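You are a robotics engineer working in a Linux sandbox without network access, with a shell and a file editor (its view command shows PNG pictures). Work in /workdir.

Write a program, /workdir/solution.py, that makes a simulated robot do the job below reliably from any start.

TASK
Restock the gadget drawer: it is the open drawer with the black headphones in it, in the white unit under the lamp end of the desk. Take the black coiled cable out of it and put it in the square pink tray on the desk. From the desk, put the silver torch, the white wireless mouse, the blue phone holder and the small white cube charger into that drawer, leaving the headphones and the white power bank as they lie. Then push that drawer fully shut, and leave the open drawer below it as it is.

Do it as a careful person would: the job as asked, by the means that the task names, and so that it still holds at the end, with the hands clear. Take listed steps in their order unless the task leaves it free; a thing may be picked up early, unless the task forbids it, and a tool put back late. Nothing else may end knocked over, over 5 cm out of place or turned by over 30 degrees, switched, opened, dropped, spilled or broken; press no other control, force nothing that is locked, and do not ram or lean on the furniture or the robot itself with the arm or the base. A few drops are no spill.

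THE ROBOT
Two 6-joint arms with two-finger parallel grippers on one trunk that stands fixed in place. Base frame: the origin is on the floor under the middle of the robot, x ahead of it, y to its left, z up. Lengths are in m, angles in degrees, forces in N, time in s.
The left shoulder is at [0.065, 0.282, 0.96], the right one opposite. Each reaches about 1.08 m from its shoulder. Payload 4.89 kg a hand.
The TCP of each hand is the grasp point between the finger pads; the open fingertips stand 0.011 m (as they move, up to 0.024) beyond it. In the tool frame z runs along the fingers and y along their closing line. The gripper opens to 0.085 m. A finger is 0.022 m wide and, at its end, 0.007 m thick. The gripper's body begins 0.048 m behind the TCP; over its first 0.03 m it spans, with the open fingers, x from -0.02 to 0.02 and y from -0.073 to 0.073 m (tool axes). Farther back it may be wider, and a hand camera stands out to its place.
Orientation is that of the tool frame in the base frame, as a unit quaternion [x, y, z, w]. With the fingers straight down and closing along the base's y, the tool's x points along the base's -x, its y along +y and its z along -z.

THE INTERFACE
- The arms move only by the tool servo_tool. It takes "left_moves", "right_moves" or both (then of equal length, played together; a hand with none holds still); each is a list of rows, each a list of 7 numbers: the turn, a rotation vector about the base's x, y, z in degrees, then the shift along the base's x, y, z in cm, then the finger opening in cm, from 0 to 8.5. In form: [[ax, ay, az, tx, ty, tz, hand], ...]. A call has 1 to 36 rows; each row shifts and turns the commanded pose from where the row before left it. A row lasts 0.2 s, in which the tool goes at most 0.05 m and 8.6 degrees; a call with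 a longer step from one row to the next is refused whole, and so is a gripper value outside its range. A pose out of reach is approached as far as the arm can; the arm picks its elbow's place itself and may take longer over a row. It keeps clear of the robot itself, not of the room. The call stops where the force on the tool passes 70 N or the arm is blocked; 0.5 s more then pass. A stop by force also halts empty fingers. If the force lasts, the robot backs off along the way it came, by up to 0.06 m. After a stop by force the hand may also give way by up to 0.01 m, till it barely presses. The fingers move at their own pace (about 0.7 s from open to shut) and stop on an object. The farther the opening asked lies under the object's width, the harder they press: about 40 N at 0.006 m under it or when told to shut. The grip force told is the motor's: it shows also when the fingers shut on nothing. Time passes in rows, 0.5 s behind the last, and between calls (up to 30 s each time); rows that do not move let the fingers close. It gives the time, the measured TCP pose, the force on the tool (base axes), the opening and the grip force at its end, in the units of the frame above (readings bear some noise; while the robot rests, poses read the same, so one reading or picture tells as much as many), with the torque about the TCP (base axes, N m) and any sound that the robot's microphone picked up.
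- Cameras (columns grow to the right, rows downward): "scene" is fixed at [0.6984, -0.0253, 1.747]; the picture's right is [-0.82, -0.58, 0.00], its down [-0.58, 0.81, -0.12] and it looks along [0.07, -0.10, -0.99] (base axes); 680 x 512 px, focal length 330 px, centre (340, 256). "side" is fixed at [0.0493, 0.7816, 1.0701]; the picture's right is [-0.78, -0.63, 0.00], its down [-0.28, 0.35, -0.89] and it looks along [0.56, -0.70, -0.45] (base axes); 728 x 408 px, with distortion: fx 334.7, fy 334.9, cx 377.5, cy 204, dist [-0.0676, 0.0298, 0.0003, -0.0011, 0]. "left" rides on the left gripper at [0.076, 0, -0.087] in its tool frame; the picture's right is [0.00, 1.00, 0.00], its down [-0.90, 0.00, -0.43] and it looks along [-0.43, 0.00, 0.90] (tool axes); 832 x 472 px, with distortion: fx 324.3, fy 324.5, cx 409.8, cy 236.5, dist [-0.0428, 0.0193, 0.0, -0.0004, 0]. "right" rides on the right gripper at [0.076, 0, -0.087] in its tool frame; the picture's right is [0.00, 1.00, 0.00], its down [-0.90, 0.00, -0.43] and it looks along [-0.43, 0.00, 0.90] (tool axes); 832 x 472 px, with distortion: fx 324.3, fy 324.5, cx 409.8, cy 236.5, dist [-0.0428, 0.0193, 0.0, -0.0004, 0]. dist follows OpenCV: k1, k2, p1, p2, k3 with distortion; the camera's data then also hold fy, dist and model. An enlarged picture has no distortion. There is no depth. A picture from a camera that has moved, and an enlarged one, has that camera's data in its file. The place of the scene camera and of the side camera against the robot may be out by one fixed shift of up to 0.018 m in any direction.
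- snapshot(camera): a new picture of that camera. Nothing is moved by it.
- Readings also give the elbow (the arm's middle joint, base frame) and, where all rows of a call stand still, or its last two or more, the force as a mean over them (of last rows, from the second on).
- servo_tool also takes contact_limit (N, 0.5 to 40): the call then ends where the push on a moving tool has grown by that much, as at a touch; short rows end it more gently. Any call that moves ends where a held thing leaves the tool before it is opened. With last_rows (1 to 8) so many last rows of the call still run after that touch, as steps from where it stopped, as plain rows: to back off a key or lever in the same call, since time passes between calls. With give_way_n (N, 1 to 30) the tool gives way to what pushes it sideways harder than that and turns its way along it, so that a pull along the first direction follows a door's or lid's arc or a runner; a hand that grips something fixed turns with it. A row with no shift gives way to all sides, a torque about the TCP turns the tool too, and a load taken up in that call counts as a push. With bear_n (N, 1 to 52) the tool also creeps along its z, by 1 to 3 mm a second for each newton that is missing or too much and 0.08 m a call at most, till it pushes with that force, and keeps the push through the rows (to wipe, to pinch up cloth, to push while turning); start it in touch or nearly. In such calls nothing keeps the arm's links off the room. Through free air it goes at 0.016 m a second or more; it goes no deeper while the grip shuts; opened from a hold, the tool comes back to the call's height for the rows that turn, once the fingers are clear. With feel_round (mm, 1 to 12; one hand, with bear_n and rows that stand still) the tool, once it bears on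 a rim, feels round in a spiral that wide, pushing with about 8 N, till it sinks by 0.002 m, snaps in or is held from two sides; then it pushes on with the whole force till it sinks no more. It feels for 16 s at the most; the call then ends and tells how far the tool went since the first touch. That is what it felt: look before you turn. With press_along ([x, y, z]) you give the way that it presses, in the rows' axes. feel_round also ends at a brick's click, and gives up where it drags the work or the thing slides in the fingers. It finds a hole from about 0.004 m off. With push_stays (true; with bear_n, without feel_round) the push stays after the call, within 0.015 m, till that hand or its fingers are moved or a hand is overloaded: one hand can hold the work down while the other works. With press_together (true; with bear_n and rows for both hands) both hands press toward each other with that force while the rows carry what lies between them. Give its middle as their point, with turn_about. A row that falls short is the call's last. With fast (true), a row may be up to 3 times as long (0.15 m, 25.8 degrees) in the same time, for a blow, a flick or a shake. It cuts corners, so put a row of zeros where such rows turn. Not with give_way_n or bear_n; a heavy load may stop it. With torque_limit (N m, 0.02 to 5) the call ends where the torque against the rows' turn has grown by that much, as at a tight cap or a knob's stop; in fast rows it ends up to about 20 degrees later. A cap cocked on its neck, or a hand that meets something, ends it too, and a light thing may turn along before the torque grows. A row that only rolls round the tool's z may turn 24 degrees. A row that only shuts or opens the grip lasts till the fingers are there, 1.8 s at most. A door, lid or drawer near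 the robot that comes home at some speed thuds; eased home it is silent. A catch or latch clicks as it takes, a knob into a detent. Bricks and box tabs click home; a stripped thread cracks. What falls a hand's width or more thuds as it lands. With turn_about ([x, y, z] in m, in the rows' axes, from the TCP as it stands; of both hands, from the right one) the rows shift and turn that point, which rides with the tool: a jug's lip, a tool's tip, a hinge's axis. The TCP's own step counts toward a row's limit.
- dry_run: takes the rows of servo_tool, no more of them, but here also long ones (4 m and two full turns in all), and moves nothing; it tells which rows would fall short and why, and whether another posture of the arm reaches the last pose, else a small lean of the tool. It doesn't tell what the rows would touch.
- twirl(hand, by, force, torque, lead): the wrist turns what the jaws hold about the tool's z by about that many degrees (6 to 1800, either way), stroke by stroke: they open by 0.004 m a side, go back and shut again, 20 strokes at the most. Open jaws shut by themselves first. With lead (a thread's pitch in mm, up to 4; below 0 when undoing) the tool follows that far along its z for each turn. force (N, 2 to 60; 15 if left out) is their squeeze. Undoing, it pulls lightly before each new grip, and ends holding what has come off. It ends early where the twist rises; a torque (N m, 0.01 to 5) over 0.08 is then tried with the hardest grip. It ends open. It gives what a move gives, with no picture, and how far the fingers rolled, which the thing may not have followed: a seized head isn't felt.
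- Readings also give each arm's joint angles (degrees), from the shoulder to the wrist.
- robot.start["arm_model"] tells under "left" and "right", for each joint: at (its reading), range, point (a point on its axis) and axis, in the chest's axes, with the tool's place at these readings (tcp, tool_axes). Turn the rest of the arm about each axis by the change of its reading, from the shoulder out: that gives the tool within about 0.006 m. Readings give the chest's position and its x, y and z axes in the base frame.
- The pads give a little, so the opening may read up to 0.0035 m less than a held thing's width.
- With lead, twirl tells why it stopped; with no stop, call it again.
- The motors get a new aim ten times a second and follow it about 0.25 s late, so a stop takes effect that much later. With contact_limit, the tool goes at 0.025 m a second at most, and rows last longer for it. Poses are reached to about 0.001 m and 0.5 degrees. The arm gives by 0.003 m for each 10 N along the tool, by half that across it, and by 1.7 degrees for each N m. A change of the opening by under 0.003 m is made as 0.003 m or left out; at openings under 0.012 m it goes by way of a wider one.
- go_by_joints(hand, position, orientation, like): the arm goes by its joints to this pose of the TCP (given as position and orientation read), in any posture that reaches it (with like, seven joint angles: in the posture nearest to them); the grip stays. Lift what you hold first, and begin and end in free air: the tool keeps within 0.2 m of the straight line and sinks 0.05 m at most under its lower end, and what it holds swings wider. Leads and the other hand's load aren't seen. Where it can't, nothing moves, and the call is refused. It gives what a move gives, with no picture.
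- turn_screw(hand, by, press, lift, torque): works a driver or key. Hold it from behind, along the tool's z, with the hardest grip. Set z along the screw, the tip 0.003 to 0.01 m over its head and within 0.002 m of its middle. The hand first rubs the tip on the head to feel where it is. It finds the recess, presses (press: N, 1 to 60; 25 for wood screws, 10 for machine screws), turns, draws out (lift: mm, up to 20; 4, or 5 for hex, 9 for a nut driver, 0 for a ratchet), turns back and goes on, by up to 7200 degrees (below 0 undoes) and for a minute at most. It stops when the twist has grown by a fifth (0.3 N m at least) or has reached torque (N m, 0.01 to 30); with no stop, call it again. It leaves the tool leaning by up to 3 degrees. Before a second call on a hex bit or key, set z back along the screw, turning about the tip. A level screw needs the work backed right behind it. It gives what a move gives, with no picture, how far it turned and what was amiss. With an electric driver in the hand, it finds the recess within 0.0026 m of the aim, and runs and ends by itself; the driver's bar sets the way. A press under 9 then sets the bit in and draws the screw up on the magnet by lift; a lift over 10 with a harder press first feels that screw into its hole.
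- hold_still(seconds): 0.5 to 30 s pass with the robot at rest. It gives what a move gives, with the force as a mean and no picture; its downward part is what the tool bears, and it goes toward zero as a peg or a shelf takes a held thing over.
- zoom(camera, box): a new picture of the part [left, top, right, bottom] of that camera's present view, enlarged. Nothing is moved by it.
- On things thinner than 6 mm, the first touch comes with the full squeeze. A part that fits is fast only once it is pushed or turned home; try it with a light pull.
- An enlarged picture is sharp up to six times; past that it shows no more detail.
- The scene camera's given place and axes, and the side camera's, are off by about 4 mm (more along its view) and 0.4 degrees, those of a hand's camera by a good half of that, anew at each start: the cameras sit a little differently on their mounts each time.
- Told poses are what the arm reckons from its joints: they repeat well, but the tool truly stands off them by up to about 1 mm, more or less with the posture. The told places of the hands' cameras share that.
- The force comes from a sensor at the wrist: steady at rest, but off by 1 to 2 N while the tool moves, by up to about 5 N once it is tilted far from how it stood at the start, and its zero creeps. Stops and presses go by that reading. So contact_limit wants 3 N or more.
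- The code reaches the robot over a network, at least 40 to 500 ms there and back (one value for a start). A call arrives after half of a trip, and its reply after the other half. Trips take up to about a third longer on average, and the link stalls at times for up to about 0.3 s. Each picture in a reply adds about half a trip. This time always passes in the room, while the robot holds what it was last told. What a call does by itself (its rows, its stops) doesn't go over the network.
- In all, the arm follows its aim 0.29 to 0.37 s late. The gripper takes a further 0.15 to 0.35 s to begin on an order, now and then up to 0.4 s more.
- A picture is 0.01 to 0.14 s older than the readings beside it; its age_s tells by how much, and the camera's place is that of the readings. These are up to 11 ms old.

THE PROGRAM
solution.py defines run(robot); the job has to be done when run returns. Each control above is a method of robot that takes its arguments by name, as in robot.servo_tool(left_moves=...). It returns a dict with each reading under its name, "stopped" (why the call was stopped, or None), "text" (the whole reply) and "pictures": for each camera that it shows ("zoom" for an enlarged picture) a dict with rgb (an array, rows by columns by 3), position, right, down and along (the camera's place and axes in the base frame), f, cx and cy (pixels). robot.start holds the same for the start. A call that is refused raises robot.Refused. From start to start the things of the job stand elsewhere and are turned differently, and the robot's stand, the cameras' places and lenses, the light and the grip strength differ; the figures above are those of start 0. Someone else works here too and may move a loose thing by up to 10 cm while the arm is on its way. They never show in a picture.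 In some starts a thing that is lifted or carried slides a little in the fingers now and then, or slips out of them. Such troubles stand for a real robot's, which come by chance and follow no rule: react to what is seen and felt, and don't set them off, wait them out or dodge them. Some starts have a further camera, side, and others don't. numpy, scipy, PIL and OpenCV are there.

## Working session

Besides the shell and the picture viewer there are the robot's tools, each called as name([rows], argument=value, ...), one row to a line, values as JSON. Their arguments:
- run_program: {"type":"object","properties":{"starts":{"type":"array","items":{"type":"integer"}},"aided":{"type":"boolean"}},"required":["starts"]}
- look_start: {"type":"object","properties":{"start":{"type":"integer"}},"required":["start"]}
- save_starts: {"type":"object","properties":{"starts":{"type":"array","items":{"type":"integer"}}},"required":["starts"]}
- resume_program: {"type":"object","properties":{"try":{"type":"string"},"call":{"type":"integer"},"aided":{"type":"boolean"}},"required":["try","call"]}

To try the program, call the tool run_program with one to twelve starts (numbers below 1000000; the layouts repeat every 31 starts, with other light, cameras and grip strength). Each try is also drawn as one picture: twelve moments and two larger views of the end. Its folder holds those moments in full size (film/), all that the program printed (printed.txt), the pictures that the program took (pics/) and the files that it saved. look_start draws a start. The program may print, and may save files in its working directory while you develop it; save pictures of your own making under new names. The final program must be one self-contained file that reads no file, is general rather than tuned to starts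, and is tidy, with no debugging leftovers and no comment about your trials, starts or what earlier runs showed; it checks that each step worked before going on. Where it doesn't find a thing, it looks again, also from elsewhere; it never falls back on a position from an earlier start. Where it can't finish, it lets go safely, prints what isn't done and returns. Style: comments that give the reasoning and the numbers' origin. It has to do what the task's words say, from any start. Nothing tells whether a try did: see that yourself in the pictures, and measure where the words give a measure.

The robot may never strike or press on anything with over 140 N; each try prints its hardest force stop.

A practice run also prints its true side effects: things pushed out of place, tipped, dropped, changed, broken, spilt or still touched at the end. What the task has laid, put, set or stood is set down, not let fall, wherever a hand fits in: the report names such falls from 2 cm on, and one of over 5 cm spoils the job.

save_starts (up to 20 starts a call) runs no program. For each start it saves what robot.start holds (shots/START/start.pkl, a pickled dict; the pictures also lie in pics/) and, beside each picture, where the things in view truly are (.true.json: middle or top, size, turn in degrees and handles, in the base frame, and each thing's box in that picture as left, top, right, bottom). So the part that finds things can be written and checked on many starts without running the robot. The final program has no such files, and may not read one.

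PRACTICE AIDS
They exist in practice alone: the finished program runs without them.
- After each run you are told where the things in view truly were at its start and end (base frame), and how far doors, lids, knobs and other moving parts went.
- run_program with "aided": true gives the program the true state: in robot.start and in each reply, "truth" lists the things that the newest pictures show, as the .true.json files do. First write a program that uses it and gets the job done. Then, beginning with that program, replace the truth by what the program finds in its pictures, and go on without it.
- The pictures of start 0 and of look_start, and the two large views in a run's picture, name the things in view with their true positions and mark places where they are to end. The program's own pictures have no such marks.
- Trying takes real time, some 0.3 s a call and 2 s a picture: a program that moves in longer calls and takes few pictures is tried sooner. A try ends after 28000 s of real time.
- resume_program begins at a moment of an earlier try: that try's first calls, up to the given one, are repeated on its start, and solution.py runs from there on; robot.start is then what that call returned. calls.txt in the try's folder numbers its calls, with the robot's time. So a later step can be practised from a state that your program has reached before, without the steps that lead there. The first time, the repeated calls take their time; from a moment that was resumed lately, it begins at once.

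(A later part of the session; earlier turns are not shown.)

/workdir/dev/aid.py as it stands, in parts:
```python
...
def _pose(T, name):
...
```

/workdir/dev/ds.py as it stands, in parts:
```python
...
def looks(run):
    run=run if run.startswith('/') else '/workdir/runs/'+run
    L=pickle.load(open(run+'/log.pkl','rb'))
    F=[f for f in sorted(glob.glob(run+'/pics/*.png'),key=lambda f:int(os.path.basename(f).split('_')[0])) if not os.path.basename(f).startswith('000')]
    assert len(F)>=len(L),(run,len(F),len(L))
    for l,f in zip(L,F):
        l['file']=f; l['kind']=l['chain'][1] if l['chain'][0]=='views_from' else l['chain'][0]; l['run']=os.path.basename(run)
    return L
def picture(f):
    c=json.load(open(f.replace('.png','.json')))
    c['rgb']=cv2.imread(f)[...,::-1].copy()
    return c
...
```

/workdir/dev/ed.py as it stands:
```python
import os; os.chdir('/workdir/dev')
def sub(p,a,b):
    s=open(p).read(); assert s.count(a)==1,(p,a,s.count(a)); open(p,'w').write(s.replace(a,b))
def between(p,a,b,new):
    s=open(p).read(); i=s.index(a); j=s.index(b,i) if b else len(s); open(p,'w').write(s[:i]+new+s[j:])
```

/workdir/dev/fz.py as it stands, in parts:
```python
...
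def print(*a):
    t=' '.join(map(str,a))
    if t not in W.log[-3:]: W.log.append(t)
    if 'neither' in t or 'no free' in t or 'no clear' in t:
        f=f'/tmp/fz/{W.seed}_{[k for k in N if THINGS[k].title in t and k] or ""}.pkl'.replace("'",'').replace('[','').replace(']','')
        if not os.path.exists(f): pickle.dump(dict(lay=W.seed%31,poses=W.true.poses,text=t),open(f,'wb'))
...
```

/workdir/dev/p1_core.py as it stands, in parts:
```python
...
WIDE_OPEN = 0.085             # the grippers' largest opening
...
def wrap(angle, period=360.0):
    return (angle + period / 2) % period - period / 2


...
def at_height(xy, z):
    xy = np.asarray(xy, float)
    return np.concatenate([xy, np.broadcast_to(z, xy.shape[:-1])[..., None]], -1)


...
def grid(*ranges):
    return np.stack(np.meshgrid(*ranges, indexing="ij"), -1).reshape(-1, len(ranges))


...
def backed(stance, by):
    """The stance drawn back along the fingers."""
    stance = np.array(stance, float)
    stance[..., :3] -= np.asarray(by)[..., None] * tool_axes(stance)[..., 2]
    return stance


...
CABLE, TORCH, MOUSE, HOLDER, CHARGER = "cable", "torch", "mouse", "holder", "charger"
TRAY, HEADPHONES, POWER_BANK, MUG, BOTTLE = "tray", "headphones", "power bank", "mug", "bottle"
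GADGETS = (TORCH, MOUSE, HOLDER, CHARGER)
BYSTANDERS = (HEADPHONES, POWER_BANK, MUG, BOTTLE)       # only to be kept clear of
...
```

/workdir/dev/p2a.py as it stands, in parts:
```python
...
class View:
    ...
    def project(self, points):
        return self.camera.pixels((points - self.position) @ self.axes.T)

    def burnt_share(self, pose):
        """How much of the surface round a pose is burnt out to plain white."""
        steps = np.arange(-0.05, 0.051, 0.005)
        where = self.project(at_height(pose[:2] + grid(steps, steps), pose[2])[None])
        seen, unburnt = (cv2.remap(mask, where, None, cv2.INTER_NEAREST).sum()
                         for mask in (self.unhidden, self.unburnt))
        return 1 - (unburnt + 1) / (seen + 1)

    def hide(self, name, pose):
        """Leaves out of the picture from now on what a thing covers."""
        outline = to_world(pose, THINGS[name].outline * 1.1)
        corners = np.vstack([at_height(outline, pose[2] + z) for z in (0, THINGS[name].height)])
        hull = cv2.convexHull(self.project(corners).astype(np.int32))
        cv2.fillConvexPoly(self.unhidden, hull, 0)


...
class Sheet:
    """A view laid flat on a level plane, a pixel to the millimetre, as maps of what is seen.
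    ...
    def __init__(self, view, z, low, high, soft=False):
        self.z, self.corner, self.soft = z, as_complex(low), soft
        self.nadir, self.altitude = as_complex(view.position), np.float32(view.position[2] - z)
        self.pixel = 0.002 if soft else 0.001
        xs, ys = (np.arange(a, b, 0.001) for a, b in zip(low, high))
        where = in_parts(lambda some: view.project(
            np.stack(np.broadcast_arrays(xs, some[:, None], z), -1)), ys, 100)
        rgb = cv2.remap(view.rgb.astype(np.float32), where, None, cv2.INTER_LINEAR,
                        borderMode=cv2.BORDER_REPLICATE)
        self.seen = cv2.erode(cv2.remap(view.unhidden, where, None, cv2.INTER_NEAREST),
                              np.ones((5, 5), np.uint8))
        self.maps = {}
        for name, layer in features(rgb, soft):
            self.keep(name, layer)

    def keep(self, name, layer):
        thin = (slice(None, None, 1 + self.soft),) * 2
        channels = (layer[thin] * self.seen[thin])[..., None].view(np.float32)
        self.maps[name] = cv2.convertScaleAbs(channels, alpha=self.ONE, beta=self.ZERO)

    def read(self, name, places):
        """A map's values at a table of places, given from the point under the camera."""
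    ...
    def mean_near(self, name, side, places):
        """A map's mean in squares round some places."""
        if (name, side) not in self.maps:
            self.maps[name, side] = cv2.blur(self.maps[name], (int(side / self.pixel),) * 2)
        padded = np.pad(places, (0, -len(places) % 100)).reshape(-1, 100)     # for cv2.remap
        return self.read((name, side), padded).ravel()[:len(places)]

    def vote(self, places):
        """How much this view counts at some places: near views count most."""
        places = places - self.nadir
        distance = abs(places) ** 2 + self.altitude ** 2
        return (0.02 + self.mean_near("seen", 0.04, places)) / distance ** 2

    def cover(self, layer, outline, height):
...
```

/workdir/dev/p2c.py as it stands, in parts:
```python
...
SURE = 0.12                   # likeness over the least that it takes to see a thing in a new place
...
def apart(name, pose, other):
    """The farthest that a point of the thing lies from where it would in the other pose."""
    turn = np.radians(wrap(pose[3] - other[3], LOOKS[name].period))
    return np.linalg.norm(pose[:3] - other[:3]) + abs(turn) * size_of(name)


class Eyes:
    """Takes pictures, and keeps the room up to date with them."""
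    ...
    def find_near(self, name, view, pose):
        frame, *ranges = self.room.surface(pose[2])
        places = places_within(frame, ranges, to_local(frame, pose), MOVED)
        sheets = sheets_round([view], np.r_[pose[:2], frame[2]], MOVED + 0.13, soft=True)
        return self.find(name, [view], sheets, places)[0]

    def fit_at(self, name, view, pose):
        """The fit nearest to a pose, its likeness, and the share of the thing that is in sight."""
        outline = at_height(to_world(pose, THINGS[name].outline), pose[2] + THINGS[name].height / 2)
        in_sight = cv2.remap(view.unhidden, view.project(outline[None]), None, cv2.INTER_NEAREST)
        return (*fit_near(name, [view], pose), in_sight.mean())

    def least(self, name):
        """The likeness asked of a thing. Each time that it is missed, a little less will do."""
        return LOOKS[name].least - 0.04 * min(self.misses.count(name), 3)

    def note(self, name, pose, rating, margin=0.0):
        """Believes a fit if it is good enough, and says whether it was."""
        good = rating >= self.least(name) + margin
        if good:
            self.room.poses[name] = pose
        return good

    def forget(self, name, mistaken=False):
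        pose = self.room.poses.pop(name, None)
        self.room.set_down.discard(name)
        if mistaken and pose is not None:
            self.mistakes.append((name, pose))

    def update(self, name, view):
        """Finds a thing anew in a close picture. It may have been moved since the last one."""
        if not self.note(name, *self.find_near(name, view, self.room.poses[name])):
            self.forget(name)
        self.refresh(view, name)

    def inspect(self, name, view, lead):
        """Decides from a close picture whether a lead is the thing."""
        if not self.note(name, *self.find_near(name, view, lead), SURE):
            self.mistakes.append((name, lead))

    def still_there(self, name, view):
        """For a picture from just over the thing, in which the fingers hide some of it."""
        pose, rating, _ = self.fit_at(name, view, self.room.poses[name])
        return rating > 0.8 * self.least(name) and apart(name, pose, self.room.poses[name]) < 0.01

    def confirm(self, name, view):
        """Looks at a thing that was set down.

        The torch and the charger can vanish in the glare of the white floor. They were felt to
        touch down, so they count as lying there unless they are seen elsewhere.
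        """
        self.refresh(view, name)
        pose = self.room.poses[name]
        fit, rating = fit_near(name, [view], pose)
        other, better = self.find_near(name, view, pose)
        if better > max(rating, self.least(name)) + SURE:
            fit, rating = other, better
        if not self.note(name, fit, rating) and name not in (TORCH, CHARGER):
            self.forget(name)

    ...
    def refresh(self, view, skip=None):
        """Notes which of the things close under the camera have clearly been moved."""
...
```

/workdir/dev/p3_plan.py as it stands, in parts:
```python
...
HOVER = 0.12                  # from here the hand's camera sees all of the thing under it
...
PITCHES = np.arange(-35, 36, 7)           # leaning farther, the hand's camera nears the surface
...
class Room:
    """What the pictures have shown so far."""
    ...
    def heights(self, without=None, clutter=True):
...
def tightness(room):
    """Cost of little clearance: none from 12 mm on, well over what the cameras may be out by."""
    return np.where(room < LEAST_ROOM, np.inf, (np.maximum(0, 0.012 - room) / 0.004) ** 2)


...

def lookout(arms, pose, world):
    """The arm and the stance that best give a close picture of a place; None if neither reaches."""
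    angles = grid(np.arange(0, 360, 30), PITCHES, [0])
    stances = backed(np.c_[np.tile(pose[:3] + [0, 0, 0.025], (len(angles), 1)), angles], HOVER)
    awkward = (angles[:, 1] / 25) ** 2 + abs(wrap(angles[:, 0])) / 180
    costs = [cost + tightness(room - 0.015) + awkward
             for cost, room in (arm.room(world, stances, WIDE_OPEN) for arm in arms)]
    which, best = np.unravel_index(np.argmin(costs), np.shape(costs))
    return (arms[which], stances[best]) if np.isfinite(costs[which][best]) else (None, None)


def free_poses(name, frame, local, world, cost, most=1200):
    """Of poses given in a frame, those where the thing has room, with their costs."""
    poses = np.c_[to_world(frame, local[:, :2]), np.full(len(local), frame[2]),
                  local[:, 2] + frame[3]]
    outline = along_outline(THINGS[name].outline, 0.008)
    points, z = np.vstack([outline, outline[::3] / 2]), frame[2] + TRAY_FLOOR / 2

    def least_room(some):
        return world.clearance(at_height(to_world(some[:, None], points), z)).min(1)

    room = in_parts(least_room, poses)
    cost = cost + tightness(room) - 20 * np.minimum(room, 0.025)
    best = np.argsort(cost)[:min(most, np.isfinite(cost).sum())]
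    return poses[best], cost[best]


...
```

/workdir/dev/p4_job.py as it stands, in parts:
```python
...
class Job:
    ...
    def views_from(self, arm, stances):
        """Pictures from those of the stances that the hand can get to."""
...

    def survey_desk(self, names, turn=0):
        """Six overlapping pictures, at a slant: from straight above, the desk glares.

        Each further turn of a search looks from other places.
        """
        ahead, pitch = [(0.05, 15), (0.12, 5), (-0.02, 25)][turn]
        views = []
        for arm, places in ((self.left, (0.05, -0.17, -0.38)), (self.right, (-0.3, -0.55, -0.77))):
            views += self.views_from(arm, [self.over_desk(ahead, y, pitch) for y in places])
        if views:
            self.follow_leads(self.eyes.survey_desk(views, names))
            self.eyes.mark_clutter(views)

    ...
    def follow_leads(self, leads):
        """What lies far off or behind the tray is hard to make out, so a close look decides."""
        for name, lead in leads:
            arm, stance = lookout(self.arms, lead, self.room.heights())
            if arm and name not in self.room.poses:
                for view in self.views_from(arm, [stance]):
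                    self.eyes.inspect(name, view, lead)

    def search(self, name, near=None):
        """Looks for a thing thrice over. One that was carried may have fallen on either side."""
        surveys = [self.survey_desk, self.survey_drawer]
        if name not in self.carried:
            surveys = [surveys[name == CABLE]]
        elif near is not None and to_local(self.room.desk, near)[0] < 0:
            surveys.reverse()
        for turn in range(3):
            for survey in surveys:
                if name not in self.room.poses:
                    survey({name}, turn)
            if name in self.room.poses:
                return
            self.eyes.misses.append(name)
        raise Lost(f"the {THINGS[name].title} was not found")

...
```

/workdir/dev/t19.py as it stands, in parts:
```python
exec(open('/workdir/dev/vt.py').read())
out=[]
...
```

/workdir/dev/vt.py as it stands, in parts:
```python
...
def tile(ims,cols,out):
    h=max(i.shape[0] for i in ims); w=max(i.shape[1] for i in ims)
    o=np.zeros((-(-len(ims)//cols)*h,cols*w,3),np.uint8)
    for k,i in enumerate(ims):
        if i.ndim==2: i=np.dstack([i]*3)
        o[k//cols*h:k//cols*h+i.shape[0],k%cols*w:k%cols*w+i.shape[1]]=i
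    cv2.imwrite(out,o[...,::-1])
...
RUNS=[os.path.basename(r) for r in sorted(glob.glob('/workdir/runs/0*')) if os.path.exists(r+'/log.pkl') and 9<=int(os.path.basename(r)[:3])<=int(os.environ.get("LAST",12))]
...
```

```bash
cd /workdir; export OMP_NUM_THREADS=1; python3 - <<'E'
import sys; sys.path.insert(0,'/workdir/dev')
from ed import *
between('p2a.py','    def burnt_share(self, pose):','    def hide(self','''    def is_burnt_at(self, pose):
        """Whether so much round a pose is plain white that a pale thing may not show in it."""
        steps = np.arange(-0.05, 0.051, 0.005)
        where = self.project(at_height(pose[:2] + grid(steps, steps), pose[2])[None])
        seen, unburnt = (cv2.remap(mask, where, None, cv2.INTER_NEAREST).sum()
                         for mask in (self.unhidden, self.unburnt))
        return unburnt < 0.55 * seen

''')
sub('p2a.py','''        self.maps = {}
''','''        self.maps = {}
        self.keep("unburnt", cv2.remap(view.unburnt, where, None, cv2.INTER_NEAREST) * np.float32(1))
''')
sub('p2a.py','''        """How much this view counts at some places: near views count most."""
        places = places - self.nadir
        distance = abs(places) ** 2 + self.altitude ** 2
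        return (0.02 + self.mean_near("seen", 0.04, places)) / distance ** 2
''','''        """How much this view counts at some places: most if it is near and not burnt out."""
        places = places - self.nadir
        distance = abs(places) ** 2 + self.altitude ** 2
        return ((0.02 + self.mean_near("seen", 0.04, places))
                * (0.1 + self.mean_near("unburnt", 0.08, places)) / distance ** 2)
''')
between('p2c.py','    def update(self, name, view):','    def confirm(self','''    def update(self, name, view):
        """Finds a thing anew in a close picture. It may have been moved since the last one.

        A burnt-out picture counts only if it surely shows the thing; else the fingers will tell.
        """
        pose = self.room.poses[name]
        burnt = view.is_burnt_at(pose)
        if not self.note(name, *self.find_near(name, view, pose), SURE * burnt) and not burnt:
            self.forget(name)
        self.refresh(view, name)

    def inspect(self, name, view, lead):
        """Decides from a close picture whether a lead is the thing. False if it cannot tell."""
        if not self.note(name, *self.find_near(name, view, lead), SURE):
            if view.is_burnt_at(lead):
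                return False
            self.mistakes.append((name, lead))
        return True

    def still_there(self, name, view):
        """For a picture from just over the thing, in which the fingers hide some of it."""
        pose = self.room.poses[name]
        fit, rating, _ = self.fit_at(name, view, pose)
        if view.is_burnt_at(pose) and rating < self.least(name) + SURE:
            return True
        return rating > 0.8 * self.least(name) and apart(name, fit, pose) < 0.01

''')
sub('p2c.py','''        if not self.note(name, fit, rating) and name not in (TORCH, CHARGER):
            self.forget(name)''','''        may_vanish = name in (TORCH, CHARGER) or view.is_burnt_at(pose)
        if not self.note(name, fit, rating) and not may_vanish:
            self.forget(name)''')
sub('p2c.py','''        The torch and the charger can vanish in the glare of the white floor. They were felt to
        touch down, so they count as lying there unless they are seen elsewhere.''','''        The torch and the charger can vanish in the glare of the white floor, and all things in a
        burnt-out picture. It was felt to touch down, so it then counts as lying there unless it is
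        seen elsewhere.''')
between('p3_plan.py','def lookout(arms','def free_poses','''def lookouts(arms, pose, world):
    """For each arm that reaches, the stance for a close picture of a place; the easier first."""
    angles = grid(np.arange(0, 360, 30), PITCHES, [0])
    stances = backed(np.c_[np.tile(pose[:3] + [0, 0, 0.025], (len(angles), 1)), angles], HOVER)
    awkward = (angles[:, 1] / 25) ** 2 + abs(wrap(angles[:, 0])) / 180
    costs = np.array([cost + tightness(room - 0.015) + awkward
                      for cost, room in (arm.room(world, stances, WIDE_OPEN) for arm in arms)])
    return [(arms[k], stances[costs[k].argmin()])
            for k in np.argsort(costs.min(1)) if np.isfinite(costs[k]).any()]


''')
between('p4_job.py','''        for name, lead in leads:''','    def search(self','''        for name, lead in leads:
            for arm, stance in lookouts(self.arms, lead, self.room.heights()):
                if name in self.room.poses or any(self.eyes.inspect(name, view, lead)
                                                  for view in self.views_from(arm, [stance])):
                    break

''')
E
cat > dev/t20.py <<'E'
"""first desk survey of logged runs, optionally with one camera over-exposed"""
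exec(open('/workdir/dev/vt.py').read())
mode=sys.argv[1]; top=float(sys.argv[2]); old=len(sys.argv)>4 and sys.argv[4]=='old'
if old: Sheet.vote=lambda s,p:(0.02+s.mean_near("seen",.04,p-s.nadir))/(abs(p-s.nadir)**2+s.altitude**2)**2
_pic=ds.picture; G={}
def pic(f):
    p=_pic(f); g=G.get(os.path.basename(f).split('_')[1][:-4],1)
    if g!=1: p['rgb']=np.clip(p['rgb']*g,0,255).astype(np.uint8)
    return p
st={}
for r in [r for r in RUNS if re.match(sys.argv[3],r)] if (re:=__import__('re')) else 0:
    L=ds.looks(r); S=[l for l in L if l['kind']=='survey_desk'][:6]
    ds.picture=_pic; [view(l) for l in (S[0],S[-1])]; G.clear()
    if mode in('left','right'):
        G[mode]=max(1,top/np.median(cv2.imread([l for l in S if l['arm']==mode][1]['file'])[50:220,200:630]))
    ds.picture=pic; V=[view(l) for l in S]
    T={}; [T.update(l['truth']) for l in S]
    room=Room(); room.drawer,room.desk=S[0]['drawer'],S[0]['desk']; e=Eyes(None,room)
    leads=e.survey_desk(V,{TRAY,MUG,BOTTLE,*GADGETS}); o=[]
    for n in (TRAY,)+GADGETS+(MUG,BOTTLE):
        p=_pose(T,n)
        if p is None: continue
        if n in room.poses: k='ok' if np.linalg.norm((room.poses[n]-p)[:2])<(.03 if n in BYSTANDERS else .012) else 'WRONG'
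        else:
            d=[np.linalg.norm((q-p)[:2])<.08 for m,q in leads if m==n]; k=f'lead{d.index(True)}' if any(d) else 'MISS'
        st.setdefault(n,[]).append(k)
        if k!='ok': o.append(f'{n}:{k}')
    if o: print(r,*o,flush=True)
for n,v in st.items(): print(n,{k:v.count(k) for k in sorted(set(v))},end='; ')
print()
E
export LAST=25; time python3 dev/t20.py none 0 025_start93 old;  python3 dev/t20.py none 0 025_start93; python3 - <<'E'
import cv2,numpy as np,glob
for s in (93,91,97,89):
    im=cv2.imread(f'/workdir/runs/025_start{s}/pics/011_left.png') if s!=93 else cv2.imread(sorted(glob.glob('/workdir/runs/025_start93/pics/*_left.png'))[3])
    if im is None: im=cv2.imread(sorted(glob.glob(f'/workdir/runs/025_start{s}/pics/*_left.png'))[3])
    print(s,'floor',np.median(im[30:180,580:650].reshape(-1,3),0),'desk',np.median(im[40:90,200:480].reshape(-1,3),0))
E
```

```text
025_start93 tray:MISS mouse:lead0 charger:MISS
tray {'MISS': 1}; torch {'ok': 1}; mouse {'lead0': 1}; holder {'ok': 1}; charger {'MISS': 1}; mug {'ok': 1}; bottle {'ok': 1}; 
025_start93 mouse:lead0
tray {'ok': 1}; torch {'ok': 1}; mouse {'lead0': 1}; holder {'ok': 1}; charger {'ok': 1}; mug {'ok': 1}; bottle {'ok': 1}; 
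93 floor [160. 199. 252.] desk [255. 255. 255.]
91 floor [100. 121. 162.] desk [226. 216. 218.]
97 floor [ 95. 114. 156.] desk [216. 202. 207.]
89 floor [103. 132. 183.] desk [237. 236. 248.]
real	0m7.314s
user	0m7.237s
sys	0m0.200s
```

```bash
cd /workdir; ls; ls dev; wc -l dev/p*.py; cat dev/build.py; cat dev/p1_core.py
```

```text
dev
pics
runs
shots
solution.py
start0
v
aid.py
bak1
bak2
base_explore.py
build.py
cand.py
dict_.py
ds.py
ed.py
fz.py
mont.py
p1_core.py
p2a.py
p2a_old.py
p2b.py
p2b_old.py
p2c.py
p3_plan.py
p4_job.py
show.py
sum3.py
summ.py
summ2.py
t1.py
t10.py
t11.py
t12.py
t13.py
t14.py
t15.py
t16.py
t17.py
t18.py
t19.py
t2.py
t20.py
t2r.py
t3.py
t4.py
t5.py
t6.py
t6r.py
t7.py
t8.py
t9.py
t9r.py
t_cal.py
t_dbg.py
t_ik.py
t_plan.py
t_push.py
u.py
vt.py
   433 dev/p1_core.py
   344 dev/p2a.py
   247 dev/p2a_old.py
   178 dev/p2b.py
   113 dev/p2b_old.py
   303 dev/p2c.py
   366 dev/p3_plan.py
   412 dev/p4_job.py
  2396 total
import sys
mode=sys.argv[1]
s=''.join(open(f'/workdir/dev/{p}.py').read() for p in ('p1_core','p2a','p2b','p2c','p3_plan','p4_job'))
if mode!='final': s+=f'\n_AID={mode=="aid"}\n'+open('/workdir/dev/aid.py').read()
compile(s,'solution.py','exec')
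open(sys.argv[2] if sys.argv[2:] else '/workdir/solution.py','w').write(s)
print(mode,len(s.split('\n')),'lines')
"""Restocks the gadget drawer: the cable to the tray, four gadgets to the drawer, the drawer shut.

Only the hands' cameras are used: they are always there, and close up they place a thing to a
millimetre or two. Things are found by fitting their outlines and markings to the pictures, and
every move is planned against a height map of what has been seen. A thing is looked at again just
before the grasp and after it is set down; fingers and loads come down by touch. Only the left arm
reaches into the drawer, so the right arm passes things on by way of the desk.

Lengths are in metres, angles in degrees, forces in newtons.
"""
import itertools
from dataclasses import dataclass, field

import cv2
import numpy as np
from scipy.spatial.transform import Rotation

# ----------------------------------------------------------------------------------------------
# The furniture's own sizes, as measured on it. Where it stands is found in the pictures.
# The drawer's frame has its origin in the middle of the front's outer face, x into the unit.
# ----------------------------------------------------------------------------------------------
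DESK_Z = 0.734
DRAWER_Z = 0.287              # the drawer's floor
WALL_Z = 0.412                # top of its side walls
FRONT_Z = 0.430               # top of its front, beside the grip notch
FRONT_THICK = 0.016
INNER_HALF, OUTER_HALF, FRONT_HALF = 0.145, 0.157, 0.159
OVERHANG = 0.012              # of the desk's edge over the fronts of shut drawers
TRAY_HALF = np.array([0.075, 0.065])
TRAY_HEIGHT, TRAY_WALL, TRAY_FLOOR = 0.030, 0.004, 0.004

WIDE_OPEN = 0.085             # the grippers' largest opening
MOST_ROWS = 36                # in one call of servo_tool
STRIDE = 0.045                # of a row in free air: just under the 0.05 that a row may go


class Stuck(Exception):
    """A step cannot be done from the present state."""


class Lost(Stuck):
    """A thing is seen nowhere."""


# ----------------------------------------------------------------------------------------------
# Geometry. A pose is (x, y, z of the surface under the thing, yaw); a stance of a hand is
# (x, y, z, yaw, pitch, roll) with zero angles for fingers down and the camera on the robot's
# side. Pitch turns about the closing line, so it keeps both pads flat on an upright side.
# ----------------------------------------------------------------------------------------------
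FINGERS_DOWN = np.diag([-1.0, 1.0, -1.0])


def wrap(angle, period=360.0):
    return (angle + period / 2) % period - period / 2


def turned(xy, yaw):
    c, s = np.cos(np.radians(yaw)), np.sin(np.radians(yaw))
    xy = np.asarray(xy, float)
    return np.stack([c * xy[..., 0] - s * xy[..., 1], s * xy[..., 0] + c * xy[..., 1]], -1)


def to_world(pose, xy):
    pose = np.asarray(pose, float)
    return pose[..., :2] + turned(xy, pose[..., 3])


def to_local(pose, xy):
    return turned(np.asarray(xy, float)[..., :2] - pose[:2], -pose[3])


def at_height(xy, z):
    xy = np.asarray(xy, float)
    return np.concatenate([xy, np.broadcast_to(z, xy.shape[:-1])[..., None]], -1)


def rectangle(x0, x1, y0, y1):
    return np.array([[x0, y0], [x1, y0], [x1, y1], [x0, y1]], float)


def circle(x, y, radius, count=16):
    return np.array([x, y]) + turned([radius, 0.0], np.arange(count) * 360.0 / count)


def along_outline(corners, spacing):
    """Evenly spaced points round a polygon."""
    closed = np.vstack([corners, corners[:1]])
    length = np.r_[0, np.cumsum(np.linalg.norm(np.diff(closed, axis=0), axis=1))]
    at = np.linspace(0, length[-1], max(8, int(length[-1] / spacing)), endpoint=False)
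    return np.stack([np.interp(at, length, column) for column in closed.T], -1)


def grid(*ranges):
    return np.stack(np.meshgrid(*ranges, indexing="ij"), -1).reshape(-1, len(ranges))


def in_parts(function, rows, most=1500):
    """Applies a function to a long array part by part, which keeps its work small in memory."""
    return np.concatenate([function(part) for part in np.array_split(rows, 1 + len(rows) // most)])


def tool_axes(stance):
    angles = np.asarray(stance, float)[..., 3:] * [1, -1, 1]
    matrices = Rotation.from_euler("ZYX", angles.reshape(-1, 3), degrees=True).as_matrix()
    return (matrices @ FINGERS_DOWN).reshape(angles.shape[:-1] + (3, 3))


def raised(stance, by):
    return stance + np.array([0, 0, by, 0, 0, 0])


def backed(stance, by):
    """The stance drawn back along the fingers."""
    stance = np.array(stance, float)
    stance[..., :3] -= np.asarray(by)[..., None] * tool_axes(stance)[..., 2]
    return stance


def tip_reach(opening):
    """How far the fingertips stand beyond the TCP: 11 mm when open, 24 mm when shut."""
    return np.interp(opening, [0, 0.035, 0.06, 0.085], [0.024, 0.023, 0.019, 0.011])


def hand_balls(opening):
    """The hand's outer shape as rows of x, y, z, radius in the tool frame.

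    Finger, body and camera have the sizes of the robot's data; the links between finger and body,
    which swing out with the opening, are measured on the hand.
    """
    tip, half = tip_reach(opening), opening / 2
    link_y, link_z = 0.061 + 0.15 * opening, -0.058 - 0.25 * opening
    balls = []
    for side in (-1, 1):
        # Across a fingertip the points lie too close for the tray's thin wall to pass between.
        for out, back in [(0, 0), (0.0035, 0), (0.007, 0), (0.010, 0.006), (0.013, 0.006)]:
            balls += [[x, side * (half + out), tip - back, 0] for x in (-0.011, 0.0, 0.011)]
        for x in (-0.017, 0.0, 0.017):
            balls += [[x, side * (half + 0.032), tip - 0.043, 0], [x, side * link_y, link_z, 0]]
        # The camera stands out on one side of the gripper, a socket on the other.
        balls += [[x, side * 0.015, z, 0] for x, z in
                  [(0.066, -0.095), (0.089, -0.083), (0.101, -0.104), (-0.053, -0.084),
                   (0.02, -0.048), (-0.02, -0.048), (0.04, -0.078), (-0.04, -0.078)]]
    balls += [[0, 0, z, 0.04] for z in (-0.118, -0.15, -0.18, -0.21, -0.25, -0.28)]
    return np.array(balls)


# ----------------------------------------------------------------------------------------------
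# The things, as measured on them. Outlines are in each thing's own frame, x along its length.
# A hold's cost grows with its distance from the thing's middle, where it hangs most steadily.
# The slots share out the drawer's front half with room for the fingers between the things; where
# a slot is taken, the nearest free place is used.
# ----------------------------------------------------------------------------------------------
@dataclass
class Hold:
    """One way to take a thing: the point between the pads and the hand's yaw on the thing."""
    point: tuple
    turn: float
    width: float
    cost: float = 0.0


@dataclass
class Thing:
    title: str
    outline: np.ndarray
    height: float
    holds: list = field(default_factory=list)
    slot: tuple = None        # where it is best laid, along the drawer, in the drawer's frame
    most_roll: float = 0.0    # of the hand, with the upper fingertip still low on its side
    perch: Hold = None        # where the fingertips rest to drag it: off its keys, astride its top


COIL_X, COIL_OUTER, COIL_INNER = -0.020, 0.0355, 0.0255          # the cable's middle and radii
CABLE, TORCH, MOUSE, HOLDER, CHARGER = "cable", "torch", "mouse", "holder", "charger"
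TRAY, HEADPHONES, POWER_BANK, MUG, BOTTLE = "tray", "headphones", "power bank", "mug", "bottle"
GADGETS = (TORCH, MOUSE, HOLDER, CHARGER)
BYSTANDERS = (HEADPHONES, POWER_BANK, MUG, BOTTLE)       # only to be kept clear of


def mirrored(half_outline):
    """A whole outline, anticlockwise, from its left half listed from back to front."""
    half_outline = np.array(half_outline, float)
    return np.vstack([half_outline * [1, -1], half_outline[::-1]])


THINGS = {
    # The coil is pinched by its wall, one finger inside: that needs little room in a corner.
    CABLE: Thing("black coiled cable",
                 np.vstack([circle(COIL_X, 0, COIL_OUTER + 0.002)[2:-1],
                            [[0.067, -0.018], [0.067, 0.019]]]), 0.014,
                 [Hold((*(turned([0.030, 0], at) + [COIL_X, 0]), 0.008), at + 90, 0.013,
                       0.3 * abs(at) / 90 + 0.5 * (abs(at) == 60))
                  for at in (60, 90, 120, 150, 180, -150, -120, -90, -60)]),
    TORCH: Thing("silver torch",
                 mirrored([[-0.084, 0.015], [0.022, 0.015], [0.048, 0.022], [0.084, 0.022]]), 0.044,
                 [Hold((0, 0, 0.022), 0, 0.030), Hold((-0.015, 0, 0.022), 0, 0.030, 1.5),
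                  Hold((-0.035, 0, 0.022), 0, 0.030, 6.0)],
                 (0.125, 0.066), 21, Hold((-0.020, 0, 0.028), 0, 0.020)),
    MOUSE: Thing("white wireless mouse",
                 mirrored([[-0.053, 0.010], [-0.042, 0.024], [-0.020, 0.032], [0.036, 0.029],
                           [0.053, 0.017]]), 0.035,
                 [Hold((x, 0, 0.015), 0, 0.060, cost) for x, cost in [(-0.004, 0), (0.010, 2),
                                                                      (0.024, 5), (-0.018, 4)]],
                 (0.238, 0.0), 14, Hold((-0.016, 0, 0.031), 0, 0.030)),
    HOLDER: Thing("blue phone holder",
                  mirrored([[-0.0295, 0.009], [-0.017, 0.023], [0.017, 0.023], [0.0295, 0.009]]),
                  0.023,
                  [Hold((0, 0, 0.012), 0, 0.046), Hold((0, 0, 0.012), 90, 0.059, 0.6)],
                  (0.125, 0.004), 14, Hold((0, 0, 0.023), 0, 0.016)),
    CHARGER: Thing("small white cube charger",
                   mirrored([[-0.0225, 0.007], [-0.0075, 0.014], [0.0225, 0.014]]), 0.026,
                   [Hold((0.0075, 0, 0.013), 0, 0.028), Hold((0, 0, 0.013), 90, 0.045, 2.5)],
                   (0.235, -0.075), 14, Hold((0.0075, 0, 0.026), 0, 0.012)),
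    TRAY: Thing("pink tray", rectangle(-1, 1, -1, 1) * TRAY_HALF, TRAY_HEIGHT),
    HEADPHONES: Thing("black headphones",
                      mirrored([[0.0, 0.0], [0.0, 0.048], [-0.092, 0.048], [-0.092, 0.083],
                                [0.04, 0.083], [0.092, 0.03]]), 0.075),
    POWER_BANK: Thing("white power bank", rectangle(-0.070, 0.070, -0.034, 0.034), 0.017),
    MUG: Thing("mug", circle(0, 0, 0.048), 0.097),
    BOTTLE: Thing("bottle", circle(0, 0, 0.040), 0.217),
}


# ----------------------------------------------------------------------------------------------
# Free space
# ----------------------------------------------------------------------------------------------
class HeightMap:
    """The room as seen from above: every cell is solid up to its height.

    Whatever is clear at one height is then clear above it too, so a hand that fits at the
    bottom of a vertical move fits all the way.
    """
    CELL = 0.002
    ORIGIN = np.array([0.1, -0.9])        # with the shape, all that the arms reach of the room
    SHAPE = (650, 800)

    def __init__(self):
        self.height = np.full(self.SHAPE, DRAWER_Z, np.float32)      # no hand goes any lower
        self.levels = self.distances = None

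    def cells(self, xy):
        index = np.rint((xy[..., :2] - self.ORIGIN) / self.CELL).astype(int)
        return tuple(np.clip(index[..., k], 0, self.SHAPE[k] - 1) for k in (0, 1))

    def add_mask(self, mask, top):
        self.height[mask] = np.maximum(self.height[mask], top)

    def add(self, pose, outline, top):
        corners = (to_world(pose, outline) - self.ORIGIN)[:, ::-1] / self.CELL
        mask = np.zeros(self.SHAPE, np.uint8)
        cv2.fillPoly(mask, [np.rint(corners * 16).astype(np.int32)], 1, shift=4)
        self.add_mask(mask > 0, top)

    def clearance(self, points):
        """Sideways distance from each point to the nearest solid that reaches its height."""
        if self.levels is None:
            self.levels = np.unique(self.height)
            # In half cells, as bytes; the last layer is for points over everything.
            self.distances = np.full((len(self.levels) + 1, *self.SHAPE), 255, np.uint8)
            for layer, level in zip(self.distances, self.levels):
                free = (self.height < level).astype(np.uint8)
                cells = cv2.distanceTransform(free, cv2.DIST_L2, 5)
                layer[:] = cv2.convertScaleAbs(cells.clip(0, 200), alpha=2)
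        level = np.searchsorted(self.levels, points[..., 2])
        return self.distances[(level, *self.cells(points))] * (self.CELL / 2)


# ----------------------------------------------------------------------------------------------
# One arm: its reach, and how it is moved
# ----------------------------------------------------------------------------------------------
class Arm:
    """The lengths of its links are taken from the model that the robot gives of itself."""

    def __init__(self, name, link):
        self.name, self.link = name, link
        self.opening = WIDE_OPEN
        model = link.robot.start["arm_model"][name]
        point, axis = np.array(model["point"]), np.array(model["axis"])
        across = axis[1]

        def in_plane(a, b):
            return np.linalg.norm(np.cross(a - b, across))

        self.shoulder = point[0] + link.robot.start["chest position"]
        self.upper, self.fore = in_plane(point[3], point[1]), in_plane(point[4], point[3])
        self.offset = (point[6] - point[0]) @ across
        self.wrist = abs((point[6] - point[5]) @ axis[5])
        self.tool = abs((np.array(model["tcp"]) - point[5]) @ axis[6])

    def reading(self, key):
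        return self.link.state[f"{self.name}_{key}"]

    @property
    def stance(self):
        axes = Rotation.from_quat(self.reading("orientation")).as_matrix()
        angles = Rotation.from_matrix(axes @ FINGERS_DOWN).as_euler("ZYX", degrees=True)
        return self.unwound(np.r_[self.reading("position"), angles * [1, -1, 1]])

    def posture(self, stances):
        """Solves the arm, elbow up as it starts, for an array of stances.

        Returns a cost that grows toward the end of its reach (infinite beyond it or a joint's
        range), balls round its wrist and forearm, and its heading.
        """
        axes = tool_axes(stances)
        fingers = axes[..., 2]
        centre = stances[..., :3] - self.tool * fingers
        x, y, _ = np.moveaxis(centre - self.shoulder, -1, 0)
        heading = np.arctan2(y, x) - np.arcsin(np.clip(self.offset / np.hypot(x, y), -1, 1))
        out = np.stack([np.cos(heading), np.sin(heading), 0 * heading], -1)
        across = np.cross([0, 0, 1], out)
        link = np.cross(fingers, across)
        link /= np.linalg.norm(link, axis=-1, keepdims=True)
        knuckle = centre - self.wrist * link
        wrist = knuckle - self.offset * across
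        radial, rise = ((wrist - self.shoulder) * out).sum(-1), wrist[..., 2] - self.shoulder[2]
        cos_bend = ((radial ** 2 + rise ** 2 - self.upper ** 2 - self.fore ** 2)
                    / (2 * self.upper * self.fore))
        bend = np.arccos(np.clip(cos_bend, -1, 1))
        lift = np.arctan2(radial, rise) - np.arctan2(self.fore * np.sin(bend),
                                                     self.upper + self.fore * np.cos(bend))
        elbow = self.shoulder + self.upper * (np.sin(lift)[..., None] * out
                                              + np.cos(lift)[..., None] * [0, 0, 1])
        flex = lift + bend + np.arctan2(link[..., 2], (link * out).sum(-1))
        spin = np.arccos(np.clip(-(axes[..., 0] * link).sum(-1), -1, 1))
        lift, bend, flex, spin = np.degrees([lift, bend, flex, spin])
        balls = np.stack([(centre + knuckle) / 2, knuckle, (knuckle + wrist) / 2, wrist,
                          0.75 * wrist + 0.25 * elbow, (wrist + elbow) / 2, elbow], -2)
        # The limits keep some degrees off the ends of the joints' ranges, and the wrist off the
        # plate that the arms stand on.
        at_plate = ((balls[..., 0] < np.interp(balls[..., 2], [0.64, 0.70], [0.16, 0.235]))
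                    & (abs(balls[..., 2] - 0.78) < 0.135))
        fits = ((bend > 11) & (bend < 158) & (lift < 109) & (flex < 255) & (spin < 168)
                & ~at_plate[..., :4].any(-1))
        cost = (np.maximum(0, 32 - bend) / 10) ** 2 + (np.maximum(0, spin - 100) / 60) ** 2
        return np.where(fits, cost, np.inf), balls, np.degrees(heading)

    def unwound(self, stance):
        """The same stance with the yaw that the last joint reaches without passing its stop."""
        heading = self.posture(stance)[2]
        stance = stance.copy()
        stance[..., 3] = heading + wrap(stance[..., 3] - heading)
        return stance

    def within_reach(self, stance):
        """The stance, drawn toward the shoulder if the arm would be at full stretch."""
        inward = np.r_[self.shoulder[:2] - stance[:2], np.zeros(4)]
        stances = stance + np.linspace(0, 0.15, 16)[:, None] * inward
        return stances[np.argmax(self.posture(stances)[0] < 1.5)]

    def room(self, world, stances, opening, load=None, headroom=0.002):
        """Cost of the postures, and the least clearance of hand, wrist and load in each."""
        cost, links, _ = self.posture(stances)
        room = np.zeros(cost.shape)
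        fits = np.isfinite(cost)
        balls = hand_balls(opening)
        if load is not None:
            balls = np.vstack([balls, np.c_[load, np.zeros(len(load))]])
        chosen = stances[fits]
        points = chosen[:, None, :3] + balls[:, :3] @ np.swapaxes(tool_axes(chosen), -1, -2)
        points = np.concatenate([points, links[fits]], 1)
        radius = np.r_[balls[:, 3], np.full(links.shape[-2], 0.06)]      # over the links' girth
        points[..., 2] -= radius + headroom
        room[fits] = (world.clearance(points) - radius).min(-1, initial=1.0)
        return cost, room

    def rows(self, path, step):
        """Rows for servo_tool through the stances of a path, easing in and out of each leg.

        A row goes one step at most, and turns by 8 of the 8.6 degrees that it may.
        """
        stances = [path[0]]
        for a, b in zip(path, path[1:]):
            size = max(np.linalg.norm(b[:3] - a[:3]) / step, np.abs(b[3:] - a[3:]).sum() / 8.0)
            if size > 0.02:
                easing = [0.4] if size > 1.5 else []
                count = max(1, int(np.ceil(size - 2 * sum(easing))))
                share = np.cumsum(easing + [1.0] * count + easing)
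                stances += [a + (b - a) * part for part in share / share[-1]]
        stances = np.array(stances if len(stances) > 1 else stances * 2)
        axes = tool_axes(stances)
        turns = Rotation.from_matrix(axes[1:] @ np.swapaxes(axes[:-1], 1, 2))
        return np.c_[turns.as_rotvec(degrees=True), np.diff(stances[:, :3], axis=0) * 100,
                     np.full(len(turns), self.opening * 100)].tolist()

    def can_follow(self, path):
        """Asks the robot itself, which knows its own body better than the model above."""
        rows = self.rows(path, STRIDE)
        if len(rows) > MOST_ROWS:
            rows = self.merged(rows, int(np.ceil(len(rows) / MOST_ROWS)))
        reply = self.link.robot.dry_run(**{f"{self.name}_moves": rows})
        return "fall short" not in reply["text"]

    @staticmethod
    def merged(rows, count):
        """Every so many rows as one: a dry run takes long rows, but no more of them."""
        result = []
        for first in range(0, len(rows), count):
            part = np.array(rows[first:first + count])
            turn = Rotation.identity()
            for row in part:
                turn = Rotation.from_rotvec(row[:3], degrees=True) * turn
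            result.append([*turn.as_rotvec(degrees=True), *part[:, 3:6].sum(0), part[-1, 6]])
        return np.array(result).tolist()

    def follow(self, path, step=STRIDE, **options):
        """Moves through the stances. False if the robot stopped or fell short on the way."""
        rows = self.rows([self.stance] + [self.unwound(stance) for stance in path], step)
        for first in range(0, len(rows), MOST_ROWS):
            moves = {f"{self.name}_moves": rows[first:first + MOST_ROWS]}
            reply = self.link.servo(**moves, **options)
            if reply["stopped"] or "out of reach" in reply["text"]:
                return False
        return True

    def set_opening(self, opening):
        self.opening = float(np.clip(opening, 0, WIDE_OPEN))
        self.link.servo(**{f"{self.name}_moves": [[0, 0, 0, 0, 0, 0, self.opening * 100]]})

    def grips(self):
        """Whether the fingers press on something. Shut, they also press on each other."""
        return self.reading("gripper_force") > 2 and self.reading("gripper_width") > 0.003


class Link:
    """The robot, with its latest readings."""

    def __init__(self, robot):
        self.robot, self.state = robot, robot.start

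    def servo(self, **arguments):
        self.state = self.robot.servo_tool(**arguments)
        return self.state
```

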